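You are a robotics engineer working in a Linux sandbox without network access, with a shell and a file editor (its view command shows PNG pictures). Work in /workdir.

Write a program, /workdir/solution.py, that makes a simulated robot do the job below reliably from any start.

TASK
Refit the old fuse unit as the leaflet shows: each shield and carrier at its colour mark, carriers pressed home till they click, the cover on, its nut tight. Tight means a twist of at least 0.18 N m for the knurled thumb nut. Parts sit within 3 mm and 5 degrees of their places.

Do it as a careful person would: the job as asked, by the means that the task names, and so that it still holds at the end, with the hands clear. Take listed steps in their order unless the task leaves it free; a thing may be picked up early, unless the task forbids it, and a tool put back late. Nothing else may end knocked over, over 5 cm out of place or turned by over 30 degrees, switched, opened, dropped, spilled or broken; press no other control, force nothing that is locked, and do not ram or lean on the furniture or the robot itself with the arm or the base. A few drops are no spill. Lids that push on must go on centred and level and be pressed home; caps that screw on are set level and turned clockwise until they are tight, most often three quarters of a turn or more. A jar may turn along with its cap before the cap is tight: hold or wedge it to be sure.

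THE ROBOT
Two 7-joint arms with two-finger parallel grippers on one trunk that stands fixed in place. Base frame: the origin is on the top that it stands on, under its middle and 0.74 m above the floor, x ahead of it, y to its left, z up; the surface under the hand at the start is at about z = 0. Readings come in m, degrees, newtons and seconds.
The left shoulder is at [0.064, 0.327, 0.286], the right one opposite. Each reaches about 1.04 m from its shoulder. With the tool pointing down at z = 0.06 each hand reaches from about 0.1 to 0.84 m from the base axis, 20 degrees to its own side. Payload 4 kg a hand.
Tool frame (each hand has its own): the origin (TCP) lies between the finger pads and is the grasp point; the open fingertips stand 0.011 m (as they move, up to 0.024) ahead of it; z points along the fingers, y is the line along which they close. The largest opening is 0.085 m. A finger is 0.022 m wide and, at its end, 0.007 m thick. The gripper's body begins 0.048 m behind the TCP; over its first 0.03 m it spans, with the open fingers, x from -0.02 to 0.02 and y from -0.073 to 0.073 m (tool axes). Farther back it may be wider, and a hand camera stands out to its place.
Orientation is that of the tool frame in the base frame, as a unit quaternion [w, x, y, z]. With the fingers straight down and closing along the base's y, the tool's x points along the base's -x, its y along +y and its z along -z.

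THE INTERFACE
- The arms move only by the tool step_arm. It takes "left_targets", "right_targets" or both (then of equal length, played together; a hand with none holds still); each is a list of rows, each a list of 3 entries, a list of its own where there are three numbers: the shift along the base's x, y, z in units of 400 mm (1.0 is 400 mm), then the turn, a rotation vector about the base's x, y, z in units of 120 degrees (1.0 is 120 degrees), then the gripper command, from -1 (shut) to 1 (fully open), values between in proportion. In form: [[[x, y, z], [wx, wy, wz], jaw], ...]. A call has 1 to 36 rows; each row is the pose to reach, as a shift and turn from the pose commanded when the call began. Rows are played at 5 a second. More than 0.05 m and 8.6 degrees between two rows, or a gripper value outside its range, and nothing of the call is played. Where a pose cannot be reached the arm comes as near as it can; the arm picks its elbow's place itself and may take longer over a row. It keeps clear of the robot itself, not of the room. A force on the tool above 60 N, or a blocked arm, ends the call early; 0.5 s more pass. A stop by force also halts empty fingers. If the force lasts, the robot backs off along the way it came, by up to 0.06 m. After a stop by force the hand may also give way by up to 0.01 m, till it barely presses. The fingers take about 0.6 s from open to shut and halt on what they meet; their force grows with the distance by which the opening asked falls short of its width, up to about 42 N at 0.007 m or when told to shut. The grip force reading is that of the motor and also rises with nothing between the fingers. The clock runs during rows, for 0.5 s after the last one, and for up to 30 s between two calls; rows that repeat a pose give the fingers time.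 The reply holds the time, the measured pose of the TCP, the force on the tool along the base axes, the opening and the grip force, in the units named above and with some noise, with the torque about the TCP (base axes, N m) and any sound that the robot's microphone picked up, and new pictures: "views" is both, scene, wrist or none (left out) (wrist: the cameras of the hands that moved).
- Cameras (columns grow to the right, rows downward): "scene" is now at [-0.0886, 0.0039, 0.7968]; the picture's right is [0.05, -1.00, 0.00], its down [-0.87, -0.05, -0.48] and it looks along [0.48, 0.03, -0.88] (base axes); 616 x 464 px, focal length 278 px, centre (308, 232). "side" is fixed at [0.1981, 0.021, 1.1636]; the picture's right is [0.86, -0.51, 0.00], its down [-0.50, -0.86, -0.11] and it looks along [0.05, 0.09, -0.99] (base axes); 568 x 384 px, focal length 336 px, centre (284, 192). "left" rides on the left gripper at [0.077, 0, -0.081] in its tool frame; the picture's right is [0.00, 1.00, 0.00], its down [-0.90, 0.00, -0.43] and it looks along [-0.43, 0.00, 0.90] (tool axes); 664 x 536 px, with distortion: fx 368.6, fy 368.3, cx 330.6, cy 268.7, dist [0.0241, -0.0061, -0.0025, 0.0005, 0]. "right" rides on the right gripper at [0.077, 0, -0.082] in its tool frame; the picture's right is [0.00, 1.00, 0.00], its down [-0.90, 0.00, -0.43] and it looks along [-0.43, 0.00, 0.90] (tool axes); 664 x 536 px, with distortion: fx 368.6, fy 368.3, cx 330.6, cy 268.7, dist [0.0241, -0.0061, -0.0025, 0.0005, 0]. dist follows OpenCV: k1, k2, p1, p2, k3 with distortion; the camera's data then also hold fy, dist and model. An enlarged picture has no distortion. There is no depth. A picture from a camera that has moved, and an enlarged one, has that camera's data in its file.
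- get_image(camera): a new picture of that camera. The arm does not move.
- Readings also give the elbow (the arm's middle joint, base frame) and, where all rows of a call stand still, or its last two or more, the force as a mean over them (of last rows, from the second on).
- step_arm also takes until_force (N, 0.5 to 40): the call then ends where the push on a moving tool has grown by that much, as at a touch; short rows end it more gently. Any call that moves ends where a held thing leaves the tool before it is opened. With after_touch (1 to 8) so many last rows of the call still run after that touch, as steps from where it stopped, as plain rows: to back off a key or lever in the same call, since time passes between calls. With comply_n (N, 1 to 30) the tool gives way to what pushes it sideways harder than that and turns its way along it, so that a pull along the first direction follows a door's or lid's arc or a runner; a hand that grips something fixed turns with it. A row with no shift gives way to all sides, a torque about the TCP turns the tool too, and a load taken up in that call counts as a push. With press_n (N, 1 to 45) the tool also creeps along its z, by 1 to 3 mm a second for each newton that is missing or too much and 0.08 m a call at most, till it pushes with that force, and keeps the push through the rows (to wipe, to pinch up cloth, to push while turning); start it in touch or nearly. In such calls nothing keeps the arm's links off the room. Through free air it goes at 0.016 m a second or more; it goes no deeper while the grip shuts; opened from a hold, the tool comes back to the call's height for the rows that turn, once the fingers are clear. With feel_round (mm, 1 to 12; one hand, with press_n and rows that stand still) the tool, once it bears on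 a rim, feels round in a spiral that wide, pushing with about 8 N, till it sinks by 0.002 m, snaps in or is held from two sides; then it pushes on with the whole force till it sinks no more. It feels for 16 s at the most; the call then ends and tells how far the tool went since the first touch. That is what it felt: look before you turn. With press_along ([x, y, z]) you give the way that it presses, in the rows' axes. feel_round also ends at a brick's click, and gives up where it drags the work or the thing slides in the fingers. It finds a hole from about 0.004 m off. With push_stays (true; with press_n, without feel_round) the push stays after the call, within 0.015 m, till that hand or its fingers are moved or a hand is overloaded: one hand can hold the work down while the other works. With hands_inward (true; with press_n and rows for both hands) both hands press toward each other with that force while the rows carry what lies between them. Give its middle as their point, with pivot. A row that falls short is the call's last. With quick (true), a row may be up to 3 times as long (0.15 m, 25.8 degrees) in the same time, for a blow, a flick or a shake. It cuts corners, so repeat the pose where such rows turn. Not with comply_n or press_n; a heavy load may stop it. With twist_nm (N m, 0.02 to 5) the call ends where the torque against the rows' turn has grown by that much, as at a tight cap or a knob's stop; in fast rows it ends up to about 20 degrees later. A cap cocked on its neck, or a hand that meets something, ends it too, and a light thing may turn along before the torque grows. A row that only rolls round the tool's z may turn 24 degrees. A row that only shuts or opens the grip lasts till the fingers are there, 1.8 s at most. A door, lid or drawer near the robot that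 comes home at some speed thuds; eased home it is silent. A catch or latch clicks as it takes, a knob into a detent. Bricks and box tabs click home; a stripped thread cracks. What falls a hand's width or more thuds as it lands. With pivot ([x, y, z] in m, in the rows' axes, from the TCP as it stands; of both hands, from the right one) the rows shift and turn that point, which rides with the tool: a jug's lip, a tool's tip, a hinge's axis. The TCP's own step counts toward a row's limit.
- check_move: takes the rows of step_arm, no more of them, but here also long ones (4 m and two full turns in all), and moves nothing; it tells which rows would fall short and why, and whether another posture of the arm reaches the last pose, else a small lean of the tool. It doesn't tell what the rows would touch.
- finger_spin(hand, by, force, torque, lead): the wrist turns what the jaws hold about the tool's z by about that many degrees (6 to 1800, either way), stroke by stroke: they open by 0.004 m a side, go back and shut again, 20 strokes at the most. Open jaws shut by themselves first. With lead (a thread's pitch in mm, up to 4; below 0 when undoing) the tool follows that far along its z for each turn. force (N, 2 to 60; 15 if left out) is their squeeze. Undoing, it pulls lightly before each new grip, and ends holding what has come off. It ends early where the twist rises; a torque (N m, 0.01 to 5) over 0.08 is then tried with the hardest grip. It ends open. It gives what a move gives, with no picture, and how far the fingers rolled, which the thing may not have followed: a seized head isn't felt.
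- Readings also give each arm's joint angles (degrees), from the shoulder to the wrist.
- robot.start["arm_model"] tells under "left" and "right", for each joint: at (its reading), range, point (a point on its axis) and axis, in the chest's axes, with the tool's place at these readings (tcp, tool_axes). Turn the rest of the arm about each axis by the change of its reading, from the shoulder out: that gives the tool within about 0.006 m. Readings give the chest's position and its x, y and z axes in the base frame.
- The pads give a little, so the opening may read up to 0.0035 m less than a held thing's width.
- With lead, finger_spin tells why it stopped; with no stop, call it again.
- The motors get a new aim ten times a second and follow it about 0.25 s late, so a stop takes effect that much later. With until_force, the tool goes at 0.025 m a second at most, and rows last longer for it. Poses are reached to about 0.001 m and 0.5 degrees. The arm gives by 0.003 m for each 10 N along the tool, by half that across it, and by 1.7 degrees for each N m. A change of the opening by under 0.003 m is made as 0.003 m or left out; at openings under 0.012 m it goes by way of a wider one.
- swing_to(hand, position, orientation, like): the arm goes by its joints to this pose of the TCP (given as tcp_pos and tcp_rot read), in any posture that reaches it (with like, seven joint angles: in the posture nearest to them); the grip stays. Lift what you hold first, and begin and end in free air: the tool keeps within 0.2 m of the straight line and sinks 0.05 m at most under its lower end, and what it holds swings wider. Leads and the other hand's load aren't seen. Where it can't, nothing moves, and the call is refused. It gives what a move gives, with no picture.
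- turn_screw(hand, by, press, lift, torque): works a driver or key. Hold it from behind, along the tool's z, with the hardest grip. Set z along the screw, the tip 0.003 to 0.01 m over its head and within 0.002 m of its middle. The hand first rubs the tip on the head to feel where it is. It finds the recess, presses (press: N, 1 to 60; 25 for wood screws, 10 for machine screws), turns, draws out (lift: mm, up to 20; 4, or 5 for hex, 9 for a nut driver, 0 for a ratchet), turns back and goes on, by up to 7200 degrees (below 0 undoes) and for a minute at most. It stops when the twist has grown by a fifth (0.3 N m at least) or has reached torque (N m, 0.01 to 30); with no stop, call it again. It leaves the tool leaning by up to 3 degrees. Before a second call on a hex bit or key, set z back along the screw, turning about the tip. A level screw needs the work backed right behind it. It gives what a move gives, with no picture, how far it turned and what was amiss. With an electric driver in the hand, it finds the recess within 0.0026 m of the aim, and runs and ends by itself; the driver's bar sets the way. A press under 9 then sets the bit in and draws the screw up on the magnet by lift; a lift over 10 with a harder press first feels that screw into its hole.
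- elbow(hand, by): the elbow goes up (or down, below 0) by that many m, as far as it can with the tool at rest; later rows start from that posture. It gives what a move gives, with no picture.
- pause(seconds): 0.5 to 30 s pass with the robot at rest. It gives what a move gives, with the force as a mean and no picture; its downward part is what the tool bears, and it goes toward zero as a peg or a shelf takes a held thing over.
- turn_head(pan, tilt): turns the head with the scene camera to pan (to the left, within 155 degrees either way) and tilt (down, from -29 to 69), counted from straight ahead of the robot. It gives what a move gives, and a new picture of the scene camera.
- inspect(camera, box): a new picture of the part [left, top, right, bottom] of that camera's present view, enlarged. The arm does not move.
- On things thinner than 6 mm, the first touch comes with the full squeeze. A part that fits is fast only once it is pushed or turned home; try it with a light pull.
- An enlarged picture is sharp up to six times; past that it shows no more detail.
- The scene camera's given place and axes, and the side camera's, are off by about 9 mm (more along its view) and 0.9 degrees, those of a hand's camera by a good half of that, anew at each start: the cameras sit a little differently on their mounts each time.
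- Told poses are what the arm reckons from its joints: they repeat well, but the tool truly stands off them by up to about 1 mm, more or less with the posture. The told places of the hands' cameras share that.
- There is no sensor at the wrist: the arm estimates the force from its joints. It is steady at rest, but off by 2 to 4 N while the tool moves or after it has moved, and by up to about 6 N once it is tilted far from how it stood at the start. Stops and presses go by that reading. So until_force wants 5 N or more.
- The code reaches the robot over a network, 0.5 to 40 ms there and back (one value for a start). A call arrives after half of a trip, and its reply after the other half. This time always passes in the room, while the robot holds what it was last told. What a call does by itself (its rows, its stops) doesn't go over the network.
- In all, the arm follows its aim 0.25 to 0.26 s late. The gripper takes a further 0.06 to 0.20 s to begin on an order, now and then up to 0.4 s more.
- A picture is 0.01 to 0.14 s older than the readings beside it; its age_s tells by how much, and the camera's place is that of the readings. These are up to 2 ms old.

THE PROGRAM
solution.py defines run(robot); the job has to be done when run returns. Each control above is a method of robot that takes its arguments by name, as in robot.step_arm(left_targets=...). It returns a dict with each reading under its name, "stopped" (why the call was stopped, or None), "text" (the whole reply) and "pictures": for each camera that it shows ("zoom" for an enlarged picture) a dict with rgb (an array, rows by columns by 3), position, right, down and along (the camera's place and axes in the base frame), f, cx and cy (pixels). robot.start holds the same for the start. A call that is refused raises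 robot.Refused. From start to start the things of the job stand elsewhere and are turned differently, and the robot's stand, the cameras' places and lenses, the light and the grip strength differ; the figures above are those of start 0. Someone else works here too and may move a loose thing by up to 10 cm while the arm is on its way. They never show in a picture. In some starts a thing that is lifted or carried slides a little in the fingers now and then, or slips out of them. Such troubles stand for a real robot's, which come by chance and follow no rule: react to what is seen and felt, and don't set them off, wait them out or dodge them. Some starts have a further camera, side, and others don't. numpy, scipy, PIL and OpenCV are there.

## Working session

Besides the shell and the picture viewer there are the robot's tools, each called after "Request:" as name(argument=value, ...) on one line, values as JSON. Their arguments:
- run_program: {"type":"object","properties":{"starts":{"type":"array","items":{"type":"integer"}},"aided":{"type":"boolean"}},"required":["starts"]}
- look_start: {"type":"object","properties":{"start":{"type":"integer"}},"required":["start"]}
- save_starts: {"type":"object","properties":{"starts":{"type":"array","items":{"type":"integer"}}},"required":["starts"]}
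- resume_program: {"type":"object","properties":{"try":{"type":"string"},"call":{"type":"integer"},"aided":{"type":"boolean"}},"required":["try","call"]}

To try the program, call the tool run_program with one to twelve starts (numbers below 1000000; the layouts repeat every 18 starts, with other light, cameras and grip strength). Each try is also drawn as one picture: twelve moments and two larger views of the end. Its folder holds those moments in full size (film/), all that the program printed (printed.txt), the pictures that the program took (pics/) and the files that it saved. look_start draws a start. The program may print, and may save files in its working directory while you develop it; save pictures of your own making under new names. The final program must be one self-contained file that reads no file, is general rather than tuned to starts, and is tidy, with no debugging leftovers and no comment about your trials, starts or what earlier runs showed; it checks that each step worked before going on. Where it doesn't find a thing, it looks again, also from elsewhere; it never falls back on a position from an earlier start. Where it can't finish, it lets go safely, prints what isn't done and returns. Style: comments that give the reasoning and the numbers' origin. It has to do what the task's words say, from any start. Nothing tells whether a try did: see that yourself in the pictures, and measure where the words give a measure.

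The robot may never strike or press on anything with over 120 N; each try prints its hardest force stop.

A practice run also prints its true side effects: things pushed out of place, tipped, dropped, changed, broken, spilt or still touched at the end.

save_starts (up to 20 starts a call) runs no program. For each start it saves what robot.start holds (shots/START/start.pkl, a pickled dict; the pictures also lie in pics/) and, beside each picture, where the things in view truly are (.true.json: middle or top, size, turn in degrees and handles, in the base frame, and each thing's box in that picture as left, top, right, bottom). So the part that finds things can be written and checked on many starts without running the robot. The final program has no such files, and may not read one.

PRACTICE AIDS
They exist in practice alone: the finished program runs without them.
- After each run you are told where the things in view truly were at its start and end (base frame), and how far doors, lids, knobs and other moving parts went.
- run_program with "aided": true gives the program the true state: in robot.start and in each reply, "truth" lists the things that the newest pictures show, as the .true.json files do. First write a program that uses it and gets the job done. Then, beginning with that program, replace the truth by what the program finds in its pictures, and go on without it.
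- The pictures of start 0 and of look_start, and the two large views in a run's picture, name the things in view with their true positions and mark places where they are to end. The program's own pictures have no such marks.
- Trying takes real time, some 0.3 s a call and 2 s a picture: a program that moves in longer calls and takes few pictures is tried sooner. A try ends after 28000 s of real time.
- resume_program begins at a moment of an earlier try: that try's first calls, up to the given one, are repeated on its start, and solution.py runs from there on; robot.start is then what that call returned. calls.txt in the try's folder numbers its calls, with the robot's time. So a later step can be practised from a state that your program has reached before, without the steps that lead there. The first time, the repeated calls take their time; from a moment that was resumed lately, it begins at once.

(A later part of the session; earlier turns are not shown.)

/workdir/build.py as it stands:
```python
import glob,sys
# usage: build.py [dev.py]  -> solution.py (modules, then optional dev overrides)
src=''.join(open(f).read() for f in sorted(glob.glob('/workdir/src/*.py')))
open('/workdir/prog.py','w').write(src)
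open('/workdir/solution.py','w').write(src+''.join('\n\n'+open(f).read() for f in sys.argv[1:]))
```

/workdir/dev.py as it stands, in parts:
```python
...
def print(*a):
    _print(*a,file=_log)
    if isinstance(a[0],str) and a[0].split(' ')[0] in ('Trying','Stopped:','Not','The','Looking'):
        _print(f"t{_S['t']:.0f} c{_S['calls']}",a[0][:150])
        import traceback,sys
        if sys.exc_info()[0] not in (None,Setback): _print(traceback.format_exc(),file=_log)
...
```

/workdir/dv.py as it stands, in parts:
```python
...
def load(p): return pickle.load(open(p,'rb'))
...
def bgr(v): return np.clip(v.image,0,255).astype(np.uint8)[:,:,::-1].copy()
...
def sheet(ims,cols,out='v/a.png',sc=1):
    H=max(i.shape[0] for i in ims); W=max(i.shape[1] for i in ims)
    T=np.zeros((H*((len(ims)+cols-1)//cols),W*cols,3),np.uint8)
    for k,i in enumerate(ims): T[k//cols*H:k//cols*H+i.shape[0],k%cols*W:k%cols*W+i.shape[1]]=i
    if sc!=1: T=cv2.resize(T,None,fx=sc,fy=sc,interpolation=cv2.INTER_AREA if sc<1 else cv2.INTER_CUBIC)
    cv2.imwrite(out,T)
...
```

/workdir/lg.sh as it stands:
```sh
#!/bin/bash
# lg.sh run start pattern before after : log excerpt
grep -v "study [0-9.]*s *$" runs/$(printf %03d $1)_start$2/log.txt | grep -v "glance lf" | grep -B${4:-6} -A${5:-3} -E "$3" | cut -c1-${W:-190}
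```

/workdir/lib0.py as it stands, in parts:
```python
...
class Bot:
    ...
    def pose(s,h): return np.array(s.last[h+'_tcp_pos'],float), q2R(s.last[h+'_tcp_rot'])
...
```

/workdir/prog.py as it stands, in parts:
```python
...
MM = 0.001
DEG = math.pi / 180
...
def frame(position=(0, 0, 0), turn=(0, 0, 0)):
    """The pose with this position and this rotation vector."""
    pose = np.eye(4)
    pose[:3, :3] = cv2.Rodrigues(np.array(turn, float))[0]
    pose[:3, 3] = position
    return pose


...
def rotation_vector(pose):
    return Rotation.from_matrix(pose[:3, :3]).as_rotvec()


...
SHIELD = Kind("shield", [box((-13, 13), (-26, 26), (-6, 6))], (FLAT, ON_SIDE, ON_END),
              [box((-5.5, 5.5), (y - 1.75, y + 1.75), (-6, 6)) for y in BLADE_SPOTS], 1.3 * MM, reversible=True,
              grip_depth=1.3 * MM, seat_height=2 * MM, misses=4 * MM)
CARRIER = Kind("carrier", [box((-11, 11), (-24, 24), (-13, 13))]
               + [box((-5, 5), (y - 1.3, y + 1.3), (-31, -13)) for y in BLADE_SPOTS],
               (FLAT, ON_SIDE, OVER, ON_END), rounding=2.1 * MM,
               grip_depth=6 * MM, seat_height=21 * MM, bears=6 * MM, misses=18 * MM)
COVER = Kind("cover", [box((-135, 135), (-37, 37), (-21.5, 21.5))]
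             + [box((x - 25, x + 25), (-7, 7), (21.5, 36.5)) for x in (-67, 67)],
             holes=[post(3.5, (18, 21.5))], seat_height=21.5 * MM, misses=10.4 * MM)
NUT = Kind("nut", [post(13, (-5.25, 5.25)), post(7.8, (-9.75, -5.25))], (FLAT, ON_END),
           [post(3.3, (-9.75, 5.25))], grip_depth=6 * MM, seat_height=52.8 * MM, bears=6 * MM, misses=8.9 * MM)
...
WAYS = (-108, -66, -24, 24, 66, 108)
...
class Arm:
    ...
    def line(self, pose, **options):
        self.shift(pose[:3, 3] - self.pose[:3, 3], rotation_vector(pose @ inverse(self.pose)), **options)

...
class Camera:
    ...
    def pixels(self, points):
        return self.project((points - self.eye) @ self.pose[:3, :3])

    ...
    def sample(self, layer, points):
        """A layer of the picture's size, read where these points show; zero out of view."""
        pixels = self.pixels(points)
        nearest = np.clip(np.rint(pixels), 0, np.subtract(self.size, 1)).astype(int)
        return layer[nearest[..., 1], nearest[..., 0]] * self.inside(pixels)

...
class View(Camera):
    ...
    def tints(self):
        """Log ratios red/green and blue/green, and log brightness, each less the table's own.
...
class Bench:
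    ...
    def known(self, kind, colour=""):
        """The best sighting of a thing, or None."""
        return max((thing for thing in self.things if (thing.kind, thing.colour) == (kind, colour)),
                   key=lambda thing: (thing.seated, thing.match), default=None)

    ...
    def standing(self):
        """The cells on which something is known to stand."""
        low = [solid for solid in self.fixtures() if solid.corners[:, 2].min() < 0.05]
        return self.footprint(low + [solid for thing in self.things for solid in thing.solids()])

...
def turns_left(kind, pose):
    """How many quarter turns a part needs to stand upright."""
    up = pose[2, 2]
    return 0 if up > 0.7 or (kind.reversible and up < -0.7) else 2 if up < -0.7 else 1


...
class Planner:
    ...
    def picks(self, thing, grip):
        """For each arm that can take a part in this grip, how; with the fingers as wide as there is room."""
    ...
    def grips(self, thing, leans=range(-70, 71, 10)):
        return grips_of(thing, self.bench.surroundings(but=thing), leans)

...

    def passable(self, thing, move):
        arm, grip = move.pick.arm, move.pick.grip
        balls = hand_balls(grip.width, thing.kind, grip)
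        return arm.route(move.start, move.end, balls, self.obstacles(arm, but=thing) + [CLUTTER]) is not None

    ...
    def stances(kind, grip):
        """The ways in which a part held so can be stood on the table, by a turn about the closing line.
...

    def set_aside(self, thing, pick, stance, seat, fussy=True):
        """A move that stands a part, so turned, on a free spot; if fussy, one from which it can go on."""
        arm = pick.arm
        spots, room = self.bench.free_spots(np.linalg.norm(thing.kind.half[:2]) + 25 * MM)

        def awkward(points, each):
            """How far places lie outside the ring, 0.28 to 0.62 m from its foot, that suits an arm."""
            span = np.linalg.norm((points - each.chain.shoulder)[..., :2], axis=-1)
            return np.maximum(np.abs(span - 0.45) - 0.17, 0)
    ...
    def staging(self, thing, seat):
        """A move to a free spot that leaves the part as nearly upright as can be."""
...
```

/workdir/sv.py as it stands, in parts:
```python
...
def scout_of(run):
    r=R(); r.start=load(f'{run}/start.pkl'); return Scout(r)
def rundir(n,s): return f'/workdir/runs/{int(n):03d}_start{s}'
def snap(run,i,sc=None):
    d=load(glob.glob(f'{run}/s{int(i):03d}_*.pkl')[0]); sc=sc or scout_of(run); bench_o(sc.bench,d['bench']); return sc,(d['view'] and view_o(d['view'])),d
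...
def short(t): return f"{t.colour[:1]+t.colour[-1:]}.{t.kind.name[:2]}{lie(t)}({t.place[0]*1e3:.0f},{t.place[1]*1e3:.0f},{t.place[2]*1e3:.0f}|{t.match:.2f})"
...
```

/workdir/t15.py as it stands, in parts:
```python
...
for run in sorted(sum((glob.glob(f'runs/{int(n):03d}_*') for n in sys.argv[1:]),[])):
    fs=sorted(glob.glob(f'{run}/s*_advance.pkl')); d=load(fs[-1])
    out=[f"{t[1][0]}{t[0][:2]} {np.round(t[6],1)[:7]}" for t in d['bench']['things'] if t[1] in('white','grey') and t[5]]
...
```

```bash
cd /workdir && export OMP_NUM_THREADS=1 OPENBLAS_NUM_THREADS=1; python3 build.py; cat > t20.py <<'E'
from sv import *
import time,collections
# t20.py run start snap kindname colour : planner diagnostics
sc,v,d=snap(rundir(sys.argv[1],sys.argv[2]),sys.argv[3]); p=sc.planner; b=sc.bench
K={k.name:k for k in (SHIELD,CARRIER,COVER,NUT)}[sys.argv[4]]; col=sys.argv[5] if len(sys.argv)>5 else ''
a=load(sorted(glob.glob(rundir(sys.argv[1],sys.argv[2])+'/s*_advance.pkl'))[0])
t=b.known(K,col); seat=b.unit@frame((WAYS[a['colours'].index(col)]*MM if col else 0,0,K.seat_height))
print(short(t),[short(x) for x in b.things if not x.seated],'leaflet',b.leaflet[:3,3]*1e3, np.degrees(rotation_vector(b.leaflet)))
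print(t.pose.round(2))
C=collections.Counter(); P=collections.Counter()
for g in p.grips(t):
    for lean,st in p.stances(K,g):
        k=(turns_left(K,st),round(g.lean/DEG),round(lean/DEG),round(float(g.flaw),1)); C[k]+=1
        if k[0]<turns_left(K,t.pose) or k[1]==0:
            for pk in p.picks(t,g): P[k+(pk.arm.side,)]+=1
print('stances',sorted(k for k in C if k[0]<turns_left(K,t.pose)));print('picks',sorted(P))
sa=p.set_aside
def sa2(thing,pick,stance,seat,fussy=True):
    t0=time.time(); m=sa(thing,pick,stance,seat,fussy); print(' set_aside',pick.arm.side,round(pick.grip.lean/DEG),turns_left(K,stance),m and (m.goal[:3,3]*1e3).round(),round(time.time()-t0,1)); return m
p.set_aside=sa2
pa=p.passable
def pa2(t,m): r=pa(t,m); print('  passable',r); return r
p.passable=pa2
print(p.staging(t,seat) is not None)
im=np.zeros(b.bare.shape+(3,),np.uint8); im[b.table]=60; im[b.bare]=(120,160,120); im[b.standing()]=(0,0,200)
cv2.imwrite('v/a.png',cv2.resize(im[::-1,::-1],None,fx=5,fy=5,interpolation=0))
E
python3 t20.py 27 18 $(grep "advance grey carrier" runs/027_start18/log.txt | sed -n 5p | sed 's/\[s\([0-9]*\).*/\1/') carrier grey | cut -c1-900
```

```text
gy.caS(420,220,12|0.64) ['.nuF(197,-419,10|0.99)', '.coF(510,413,20|0.81)', 'we.caF(313,6,63|0.47)', 'we.caS(268,12,53|0.36)', '.hoF(380,-268,10|0.99)', 'gy.caS(420,220,12|0.64)'] leaflet [483.19  76.13  -9.69] [ 0.49  0.2  -8.29]
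[[ 0.    1.    0.    0.42]
 [ 0.01  0.   -1.    0.22]
 [-1.    0.   -0.01  0.01]
 [ 0.    0.    0.    1.  ]]
stances [(0, 20, 70, 0.0), (0, 20, 70, 0.7), (0, 20, 70, 1.0), (0, 20, 70, 1.6), (0, 20, 70, 2.3), (0, 30, 60, 0.0), (0, 30, 60, 0.7), (0, 30, 60, 1.0), (0, 30, 60, 1.6), (0, 30, 60, 2.3), (0, 40, 50, 0.0), (0, 40, 50, 0.7), (0, 40, 50, 1.0), (0, 40, 50, 1.6), (0, 40, 50, 2.3), (0, 50, 40, 0.0), (0, 50, 40, 0.7), (0, 50, 40, 1.0), (0, 50, 40, 1.6), (0, 50, 40, 2.3), (0, 60, 30, 0.0), (0, 60, 30, 0.7), (0, 60, 30, 1.0), (0, 60, 30, 1.6), (0, 60, 30, 2.3)]
picks [(0, 20, 70, 0.0, 'left'), (0, 20, 70, 0.0, 'right'), (0, 20, 70, 0.7, 'left'), (0, 20, 70, 0.7, 'right'), (0, 20, 70, 1.0, 'left'), (0, 20, 70, 1.0, 'right'), (0, 20, 70, 1.6, 'left'), (0, 20, 70, 1.6, 'right'), (0, 20, 70, 2.3, 'left'), (0, 20, 70, 2.3, 'right'), (0, 30, 60, 0.0, 'left'), (0, 30, 60, 0.0, 'right'), (0, 30, 60, 0.7, 'left'), (0, 30, 60, 0.7, 'right'), (0, 30, 60, 1.0, 'left'), (0, 30, 60, 1.0, 'right'), (0, 30, 60, 1.6, 'left'), (0, 30, 60, 1.6, 'right'), (0, 30, 60, 2.3, 'left'), (0, 30, 60, 2.3, 'right'), (0, 40, 50, 0.0, 'left'), (0, 40, 50, 0.0, 'right'), (0, 40, 50, 0.7, 'left'), (0, 40, 50, 0.7, 'right'), (0, 40, 50, 1.0, 'left'), (0, 40, 50, 1.0, 'right'), (0, 40, 50, 1.6, 'left'), (0, 40, 50, 1.6, 'right'), (0, 40, 50, 2.3, 'left'), (0, 40, 50, 2.3, 'right'), (0, 50, 40, 0.0, 'left'), (0, 50, 40, 0.0, 'right'), (0, 50, 40, 0.7, 'left'), (0, 50, 40, 0.7, 'r
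 set_aside left 50 0 None 4.9
 set_aside right 50 0 None 2.6
 set_aside left 40 0 None 3.9
 set_aside right 40 0 None 1.9
 set_aside left 60 0 None 5.2
 set_aside right 60 0 None 3.6
  passable True
 set_aside left 0 1 [380. 300.  11.] 0.2
True
```

View /workdir/v/a.png

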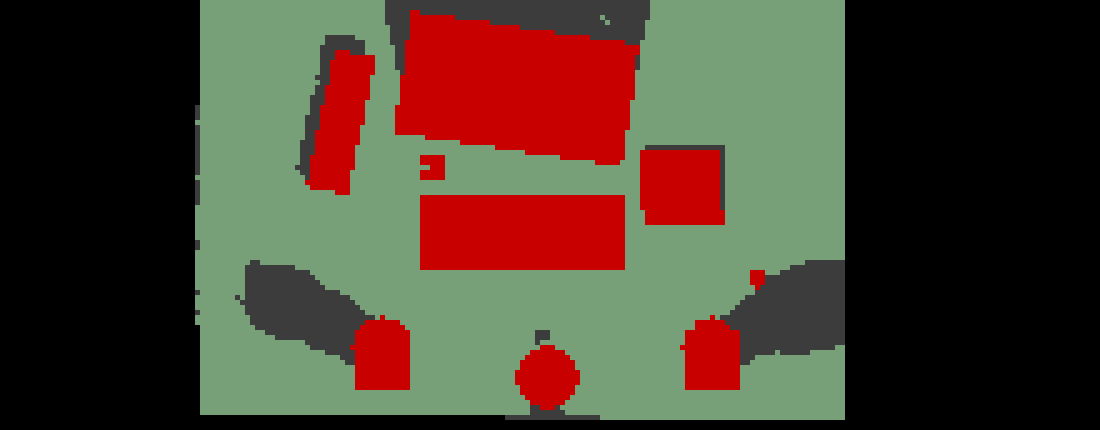

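```bash
cd /workdir && export OMP_NUM_THREADS=1 OPENBLAS_NUM_THREADS=1; cat > t21.py <<'E'
from sv import *
ims=[]
for r,s in ((27,29),(27,19),(27,24),(27,21)):
    run=rundir(r,s); f=sorted(glob.glob(run+'/s*_glance.pkl'))[-1 if s==29 else 0]; sc,v,d=snap(run,os.path.basename(f)[1:4])
    im=bgr(v)
    for x in (0.72,0.8,0.9):
        p=v.pixels(np.array([[x,y,0] for y in (-1.2,1.2)])).astype(int); cv2.line(im,tuple(map(int,p[0])),tuple(map(int,p[1])),(255,0,255),1)
    ims.append(im)
sheet(ims,2,sc=1.1)
E
python3 t21.py; grep -n "we.caF(31\|we.caS(26" runs/027_start18/log.txt | cut -c1-200 | head -4
```

```text
218:[s120 c479 t770] study 0.9s .hoF(380,-268,10|0.70) .coF(510,413,20|0.44) gy.caS(141,-114,11|0.87) we.caF(313,6,63|0.47) we.caS(268,12,53|0.36)
```

View /workdir/v/a.png

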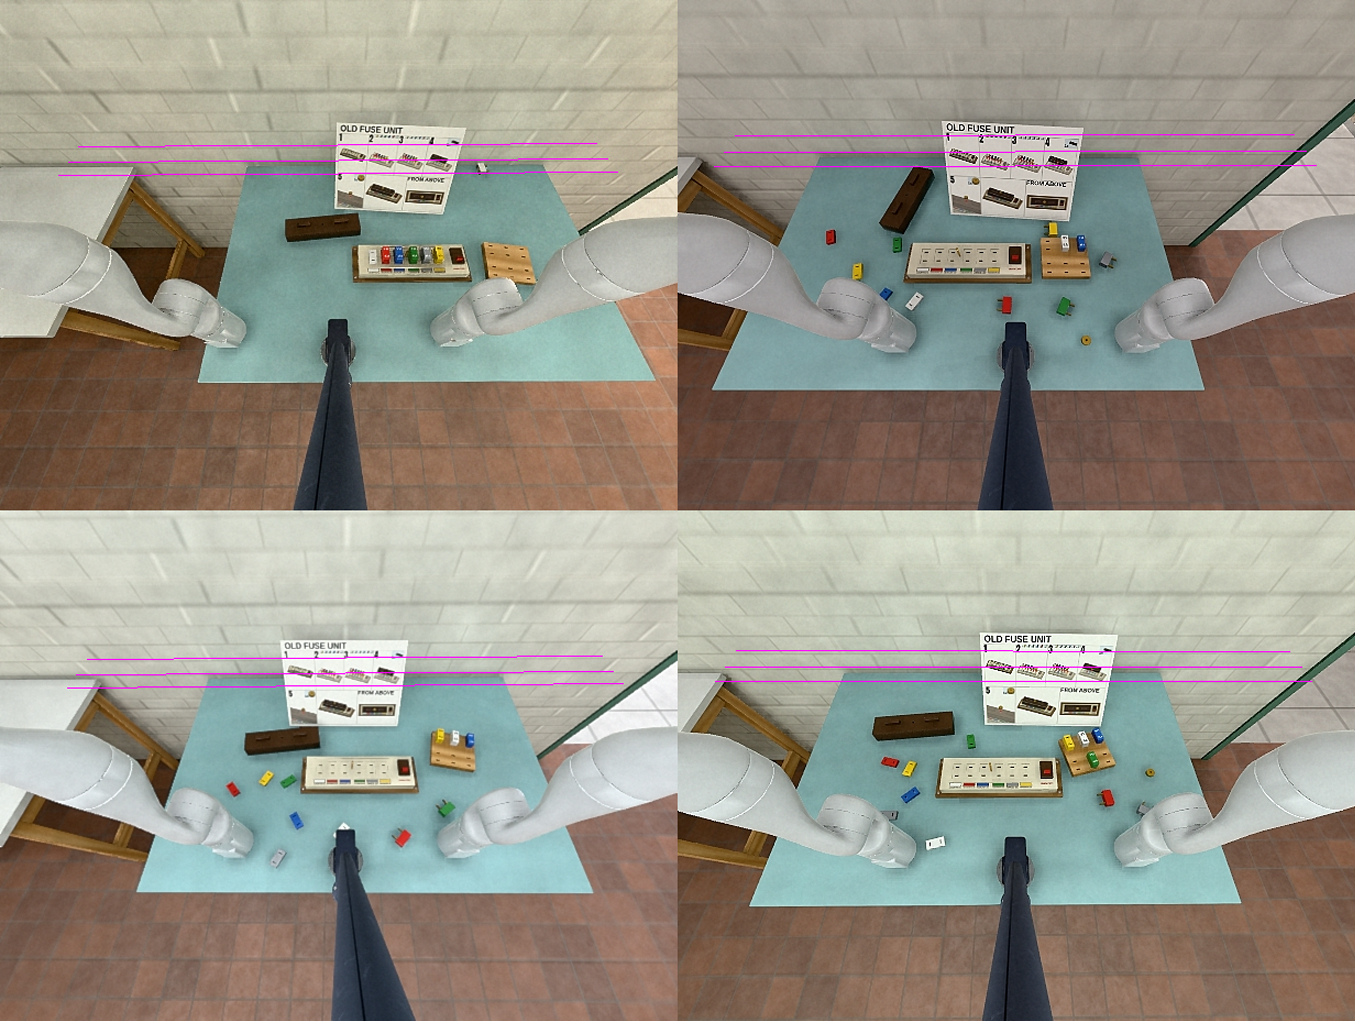

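```bash
cd /workdir && export OMP_NUM_THREADS=1 OPENBLAS_NUM_THREADS=1; cat > t22.py <<'E'
from sv import *
ims=[]
for s in range(18,30):
    run=rundir(27,s); f=sorted(glob.glob(run+'/s*_glance.pkl'))[0]; sc,v,d=snap(run,os.path.basename(f)[1:4])
    x=np.arange(0.6,1.0,0.002); out=[]
    # table's back edge
    for y in sc.bench.unit[1,3]+np.array([-.62,-.55,.55,.62]):
        t=v.sample(v.table,np.column_stack([x,np.full_like(x,y),0*x])); out.append(round(x[t][-1],3) if t.any() else None)
    fl=[]
    red=(v.tints[...,0]>0.6)
    for y in np.arange(-2.4,2.5,0.2):
        P=np.column_stack([x,np.full_like(x,y),0*x-0.74]); t=v.sample(red,P); wall=v.sample(v.tints[...,0]<0.4,P)&~v.sample(v.table,P)
        k=np.flatnonzero(t)
        if len(k)>40 and t[:k[-1]].mean()>0.9 and k[-1]<len(x)-20 and wall[k[-1]+12:].mean()>0.9: fl.append(round(x[k[-1]],3))
    ys=np.arange(-1.3,1.3,0.005); t=v.sample(v.table,np.column_stack([0*ys+0.6,ys,0*ys]))
    print(s,list(map(float,filter(None,out))),list(map(float,fl)),(ys[t][[0,-1]]-sc.bench.unit[1,3]).round(2))
E
python3 t22.py
```

```text
18 [0.768, 0.77, 0.77, 0.766] [0.864] [-1.09  0.62]
19 [0.77, 0.77, 0.772, 0.772] [0.768] [-0.67  0.62]
20 [0.772, 0.774, 0.764, 0.764] [0.776, 0.87] [-1.04  0.62]
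21 [0.776, 0.776, 0.768, 0.766] [] [-1.08  0.62]
22 [0.764, 0.768, 0.772, 0.77] [0.77] [-1.11  0.62]
23 [0.772, 0.77, 0.768, 0.768] [0.772, 0.792, 0.776] [-0.67  0.62]
24 [0.774, 0.774, 0.772, 0.772] [0.794] [-1.06  0.62]
25 [0.766, 0.692, 0.774, 0.768] [0.788] [-0.67  0.62]
26 [0.774, 0.77, 0.766, 0.766] [] [-0.67  0.62]
27 [0.774, 0.774, 0.77, 0.766] [] [-1.12  0.62]
28 [0.768, 0.768, 0.768, 0.768] [0.78] [-0.67  0.62]
29 [0.768, 0.768, 0.77, 0.764] [] [-1.02  0.62]
```

```bash
cd /workdir && export OMP_NUM_THREADS=1 OPENBLAS_NUM_THREADS=1; cat snap.py | head -30; cat > t23.py <<'E'
from sv import *
for run in sorted(glob.glob(f'/workdir/runs/{sys.argv[1]}_*')):
    sc=scout_of(run); out={}
    for l in open(run+'/log.txt'):
        if ' taken ' in l and ('white' in l or 'grey' in l):
            sc,v,d=snap(run,int(l[2:].split()[0]),sc); t=[a.load for a in sc.arms if a.load][0]
            out.setdefault(str(t)[:2]+t.kind.name[0],f'{np.mean(t.shades):.1f}({min(t.shades):.1f}..{max(t.shades):.1f})')
    print(run[-7:],*[f'{k} {v}' for k,v in sorted(out.items())])
E
python3 t23.py 027
```

```text
# ---- dev only: snapshots of the program's state
import pickle as _pk, time as _tm
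_KINDS={k.name:k for k in (SHIELD,CARRIER,COVER,NUT,HOLDER)}
def _thing_d(t): return (t.kind.name,t.colour,t.pose.copy(),t.match,t.grain,t.seated,t.shades)
def _thing_o(d): return Thing(_KINDS[d[0]],*d[1:])
def bench_d(b):
    return dict(unit=b.unit,leaflet=b.leaflet,things=[_thing_d(t) for t in b.things],table=np.packbits(b.table),bare=np.packbits(b.bare),
      arms=[dict(pose=a.pose,posture=a.posture,opening=a.opening,asked_opening=a.asked_opening,correction=a.correction,mount=a.mount,
                 load=a.load and _thing_d(a.load),grip=a.grip and dict(a.grip.__dict__),extra={k:getattr(a,k) for k in ('unit',) if hasattr(a,k)}) for a in b.arms])
def bench_o(b,d):
    b.unit,b.leaflet,b.things=d['unit'],d['leaflet'],[_thing_o(t) for t in d['things']]
    for k in ('table','bare'): setattr(b,k,np.unpackbits(d[k])[:b.bare.size].reshape(b.bare.shape)>0)
    for a,x in zip(b.arms,d['arms']):
        a.__dict__.update({k:v for k,v in x.items() if k not in('load','grip','extra')}); a.__dict__.update(x['extra'])
        a.load=x['load'] and _thing_o(x['load']); a.grip=x['grip'] and Grip(**{'flaw':0,**x['grip']})
def view_d(v): return dict(png=cv2.imencode('.png',np.clip(np.rint(v.image),0,255).astype(np.uint8),[cv2.IMWRITE_PNG_COMPRESSION,1])[1],told=v.told,pose=v.pose,lens=v.lens)
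def view_o(d):
    v=View.__new__(View); v.image=cv2.imdecode(d['png'],1).astype(np.float32); v.told,v.pose,v.lens=d['told'],d['pose'],d['lens']; v.size=v.image.shape[1::-1]; return v
start18 grc -1.7(-1.9..-1.6) grs -1.9(-2.0..-1.9) whc 2.7(2.6..2.8) whs 2.4(1.9..2.6)
start19 grc -1.8(-2.4..-1.4) grs -1.9(-2.0..-1.8) whc 2.7(2.3..3.1) whs 2.4(1.9..2.7)
start20 grc -1.4(-1.7..-0.9) grs -1.6(-1.7..-1.5) whc 2.9(2.6..3.2) whs 2.6(2.2..2.8)
start21 grc -2.2(-2.2..-2.1) grs -2.2(-2.2..-2.1) whc 2.3(1.3..3.1) whs 1.9(1.4..2.6)
start22 grc -1.2(-1.9..-0.6) grs -2.1(-2.2..-2.1) whc 3.5(3.3..3.9) whs 3.6(2.5..5.4)
start23 grc -1.5(-1.9..-0.9) grs -1.8(-1.8..-1.8) whc 2.4(2.4..2.4) whs 2.7(2.1..4.5)
start24 grc -2.3(-2.6..-1.9) grs -2.1(-2.3..-2.0) whc 2.7(1.2..3.6) whs 1.2(1.1..1.2)
start25 grc -2.1(-2.2..-1.9) grs -1.4(-1.7..-1.3) whc 3.0(2.9..3.1) whs 2.8(2.6..3.0)
start26 grc -1.9(-2.3..-1.6) grs -2.2(-2.2..-2.1) whc 3.3(1.9..4.2) whs 2.8(2.0..3.7)
start27 grc -2.0(-2.3..-1.8) grs -2.1(-2.3..-2.0) whc 2.6(2.2..3.0) whs 2.6(2.0..3.0)
start28 grc -1.4(-2.1..-1.0) grs -1.8(-2.2..-1.7) whc 2.9(2.4..3.6) whs 1.9(1.6..2.3)
start29 grc -1.8(-2.2..-1.1) grs -2.0(-2.1..-2.0) whc 1.7(1.4..2.1) whs 1.4(1.2..1.5)
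```

```bash
cd /workdir && for s in 19 24; do W=200 ./lg.sh 27 $s "no clear way" 5 3; echo; done; W=200 ./lg.sh 27 22 "Looking from" 3 3
```

```text
[s121 c490 t787]   load green carrier shift [ 0.2 -0.2  3.7] [-0.   1.7  0. ] share 0.72 3 w 0.048
   lower gap 0.6 off [ 0.3 -0.2  0.6] [ 0.   0.2 -0.3] F [-0.1 -3.1  8.6] t 796.6
   let go right [  36.3 -154.9  -10.4]
[s122 c499 t800] === advance green carrier
   plan gn.caF(140,140,32|0.87) right FINAL lean 0 w48 o70 flaw0.0 0.2s
Trying again: no clear way for the right arm
[s124 c501 t801] === advance blue carrier
   plan be.caF(346,-210,34|0.94) right FINAL lean 0 w48 o70 flaw0.0 0.1s
[s126 c505 t810] study 0.5s .hoF(305,-157,10|0.82) be.caF(346,-210,35|0.86) gy.caS(298,-291,11|0.85)

   let go right [107.3  -0.2   2.3]
[s53 c186 t315]   check [-0.4 -0.4 -0.5] [-0.1  0.1 -0.3] 1.0
   PRESS shield -0.7
[s54 c191 t323] === advance grey shield
   plan gy.shF(12,202,6|0.83) right stage [220. 260.   6.] lean 20 w52 o74 flaw0.0 2.7s
Trying again: no clear way for the right arm
[s56 c193 t328] === advance red shield
   plan rd.shF(235,382,6|0.69) right stage [220. 260.   6.] lean 10 w52 o74 flaw0.0 0.4s
[s58 c196 t340] study 0.2s rd.shF(235,380,6|0.87)

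Looking from elsewhere: the unit cannot be made out
calib left 3 [ -4.2  -2.4 -12.9] [-4.9 -1.7  2. ] unit [294.6 174.4  42. ] -89.94 t 45.0
calib right 3 [ 2.9 -0.7 -2.6] [-0.3  3.5 -2.4] unit [294.8 174.8  42. ] -90.25 t 73.5
[s10 c29 t83] study 0.9s .coF(556,491,21|0.78) rd.shF(353,532,6|1.00) gn.shF(311,410,6|1.00) we.shF(206,410,6|0.73) yw.shF(279,476,6|1.00)
```

```bash
cd /workdir; ls; wc -l src/*
```

```text
ba.py
ba2.py
ba3.py
build.py
col.py
cv.py
dev.py
dev1.py
dv.py
e1.py
e2.py
e3.py
e4.py
e5.py
ed.py
ev.py
ex1.py
ex2.py
ex3.py
ex4.py
ex5.py
ex6.py
ex7.py
ex8.py
exlib.py
kin.py
lg.sh
lib0.py
lv.py
m1.py
mkres.py
mont.py
montage.py
only_end.py
pe.py
pe_b2.pkl
pe_b3.pkl
pe_base.pkl
pics
plan_all.sh
prog.py
res.py
runs
shots
snap.py
solution.py
src
start0
sv.py
t1.py
t10.py
t11.py
t12.py
t13.py
t14.py
t15.py
t16.py
t17.py
t18.py
t19.py
t2.py
t20.py
t21.py
t22.py
t23.py
t3.py
t4.py
t5.py
t6.py
t7.py
t8.py
t9.py
tab.py
tools.py
v
x1.py
   187 src/a_geometry.py
   173 src/b_models.py
   347 src/c_arm.py
   257 src/d_sight.py
   247 src/e_find.py
   250 src/f_bench.py
   288 src/g_plan.py
   170 src/h_scout.py
   358 src/i_job.py
  2277 total
```

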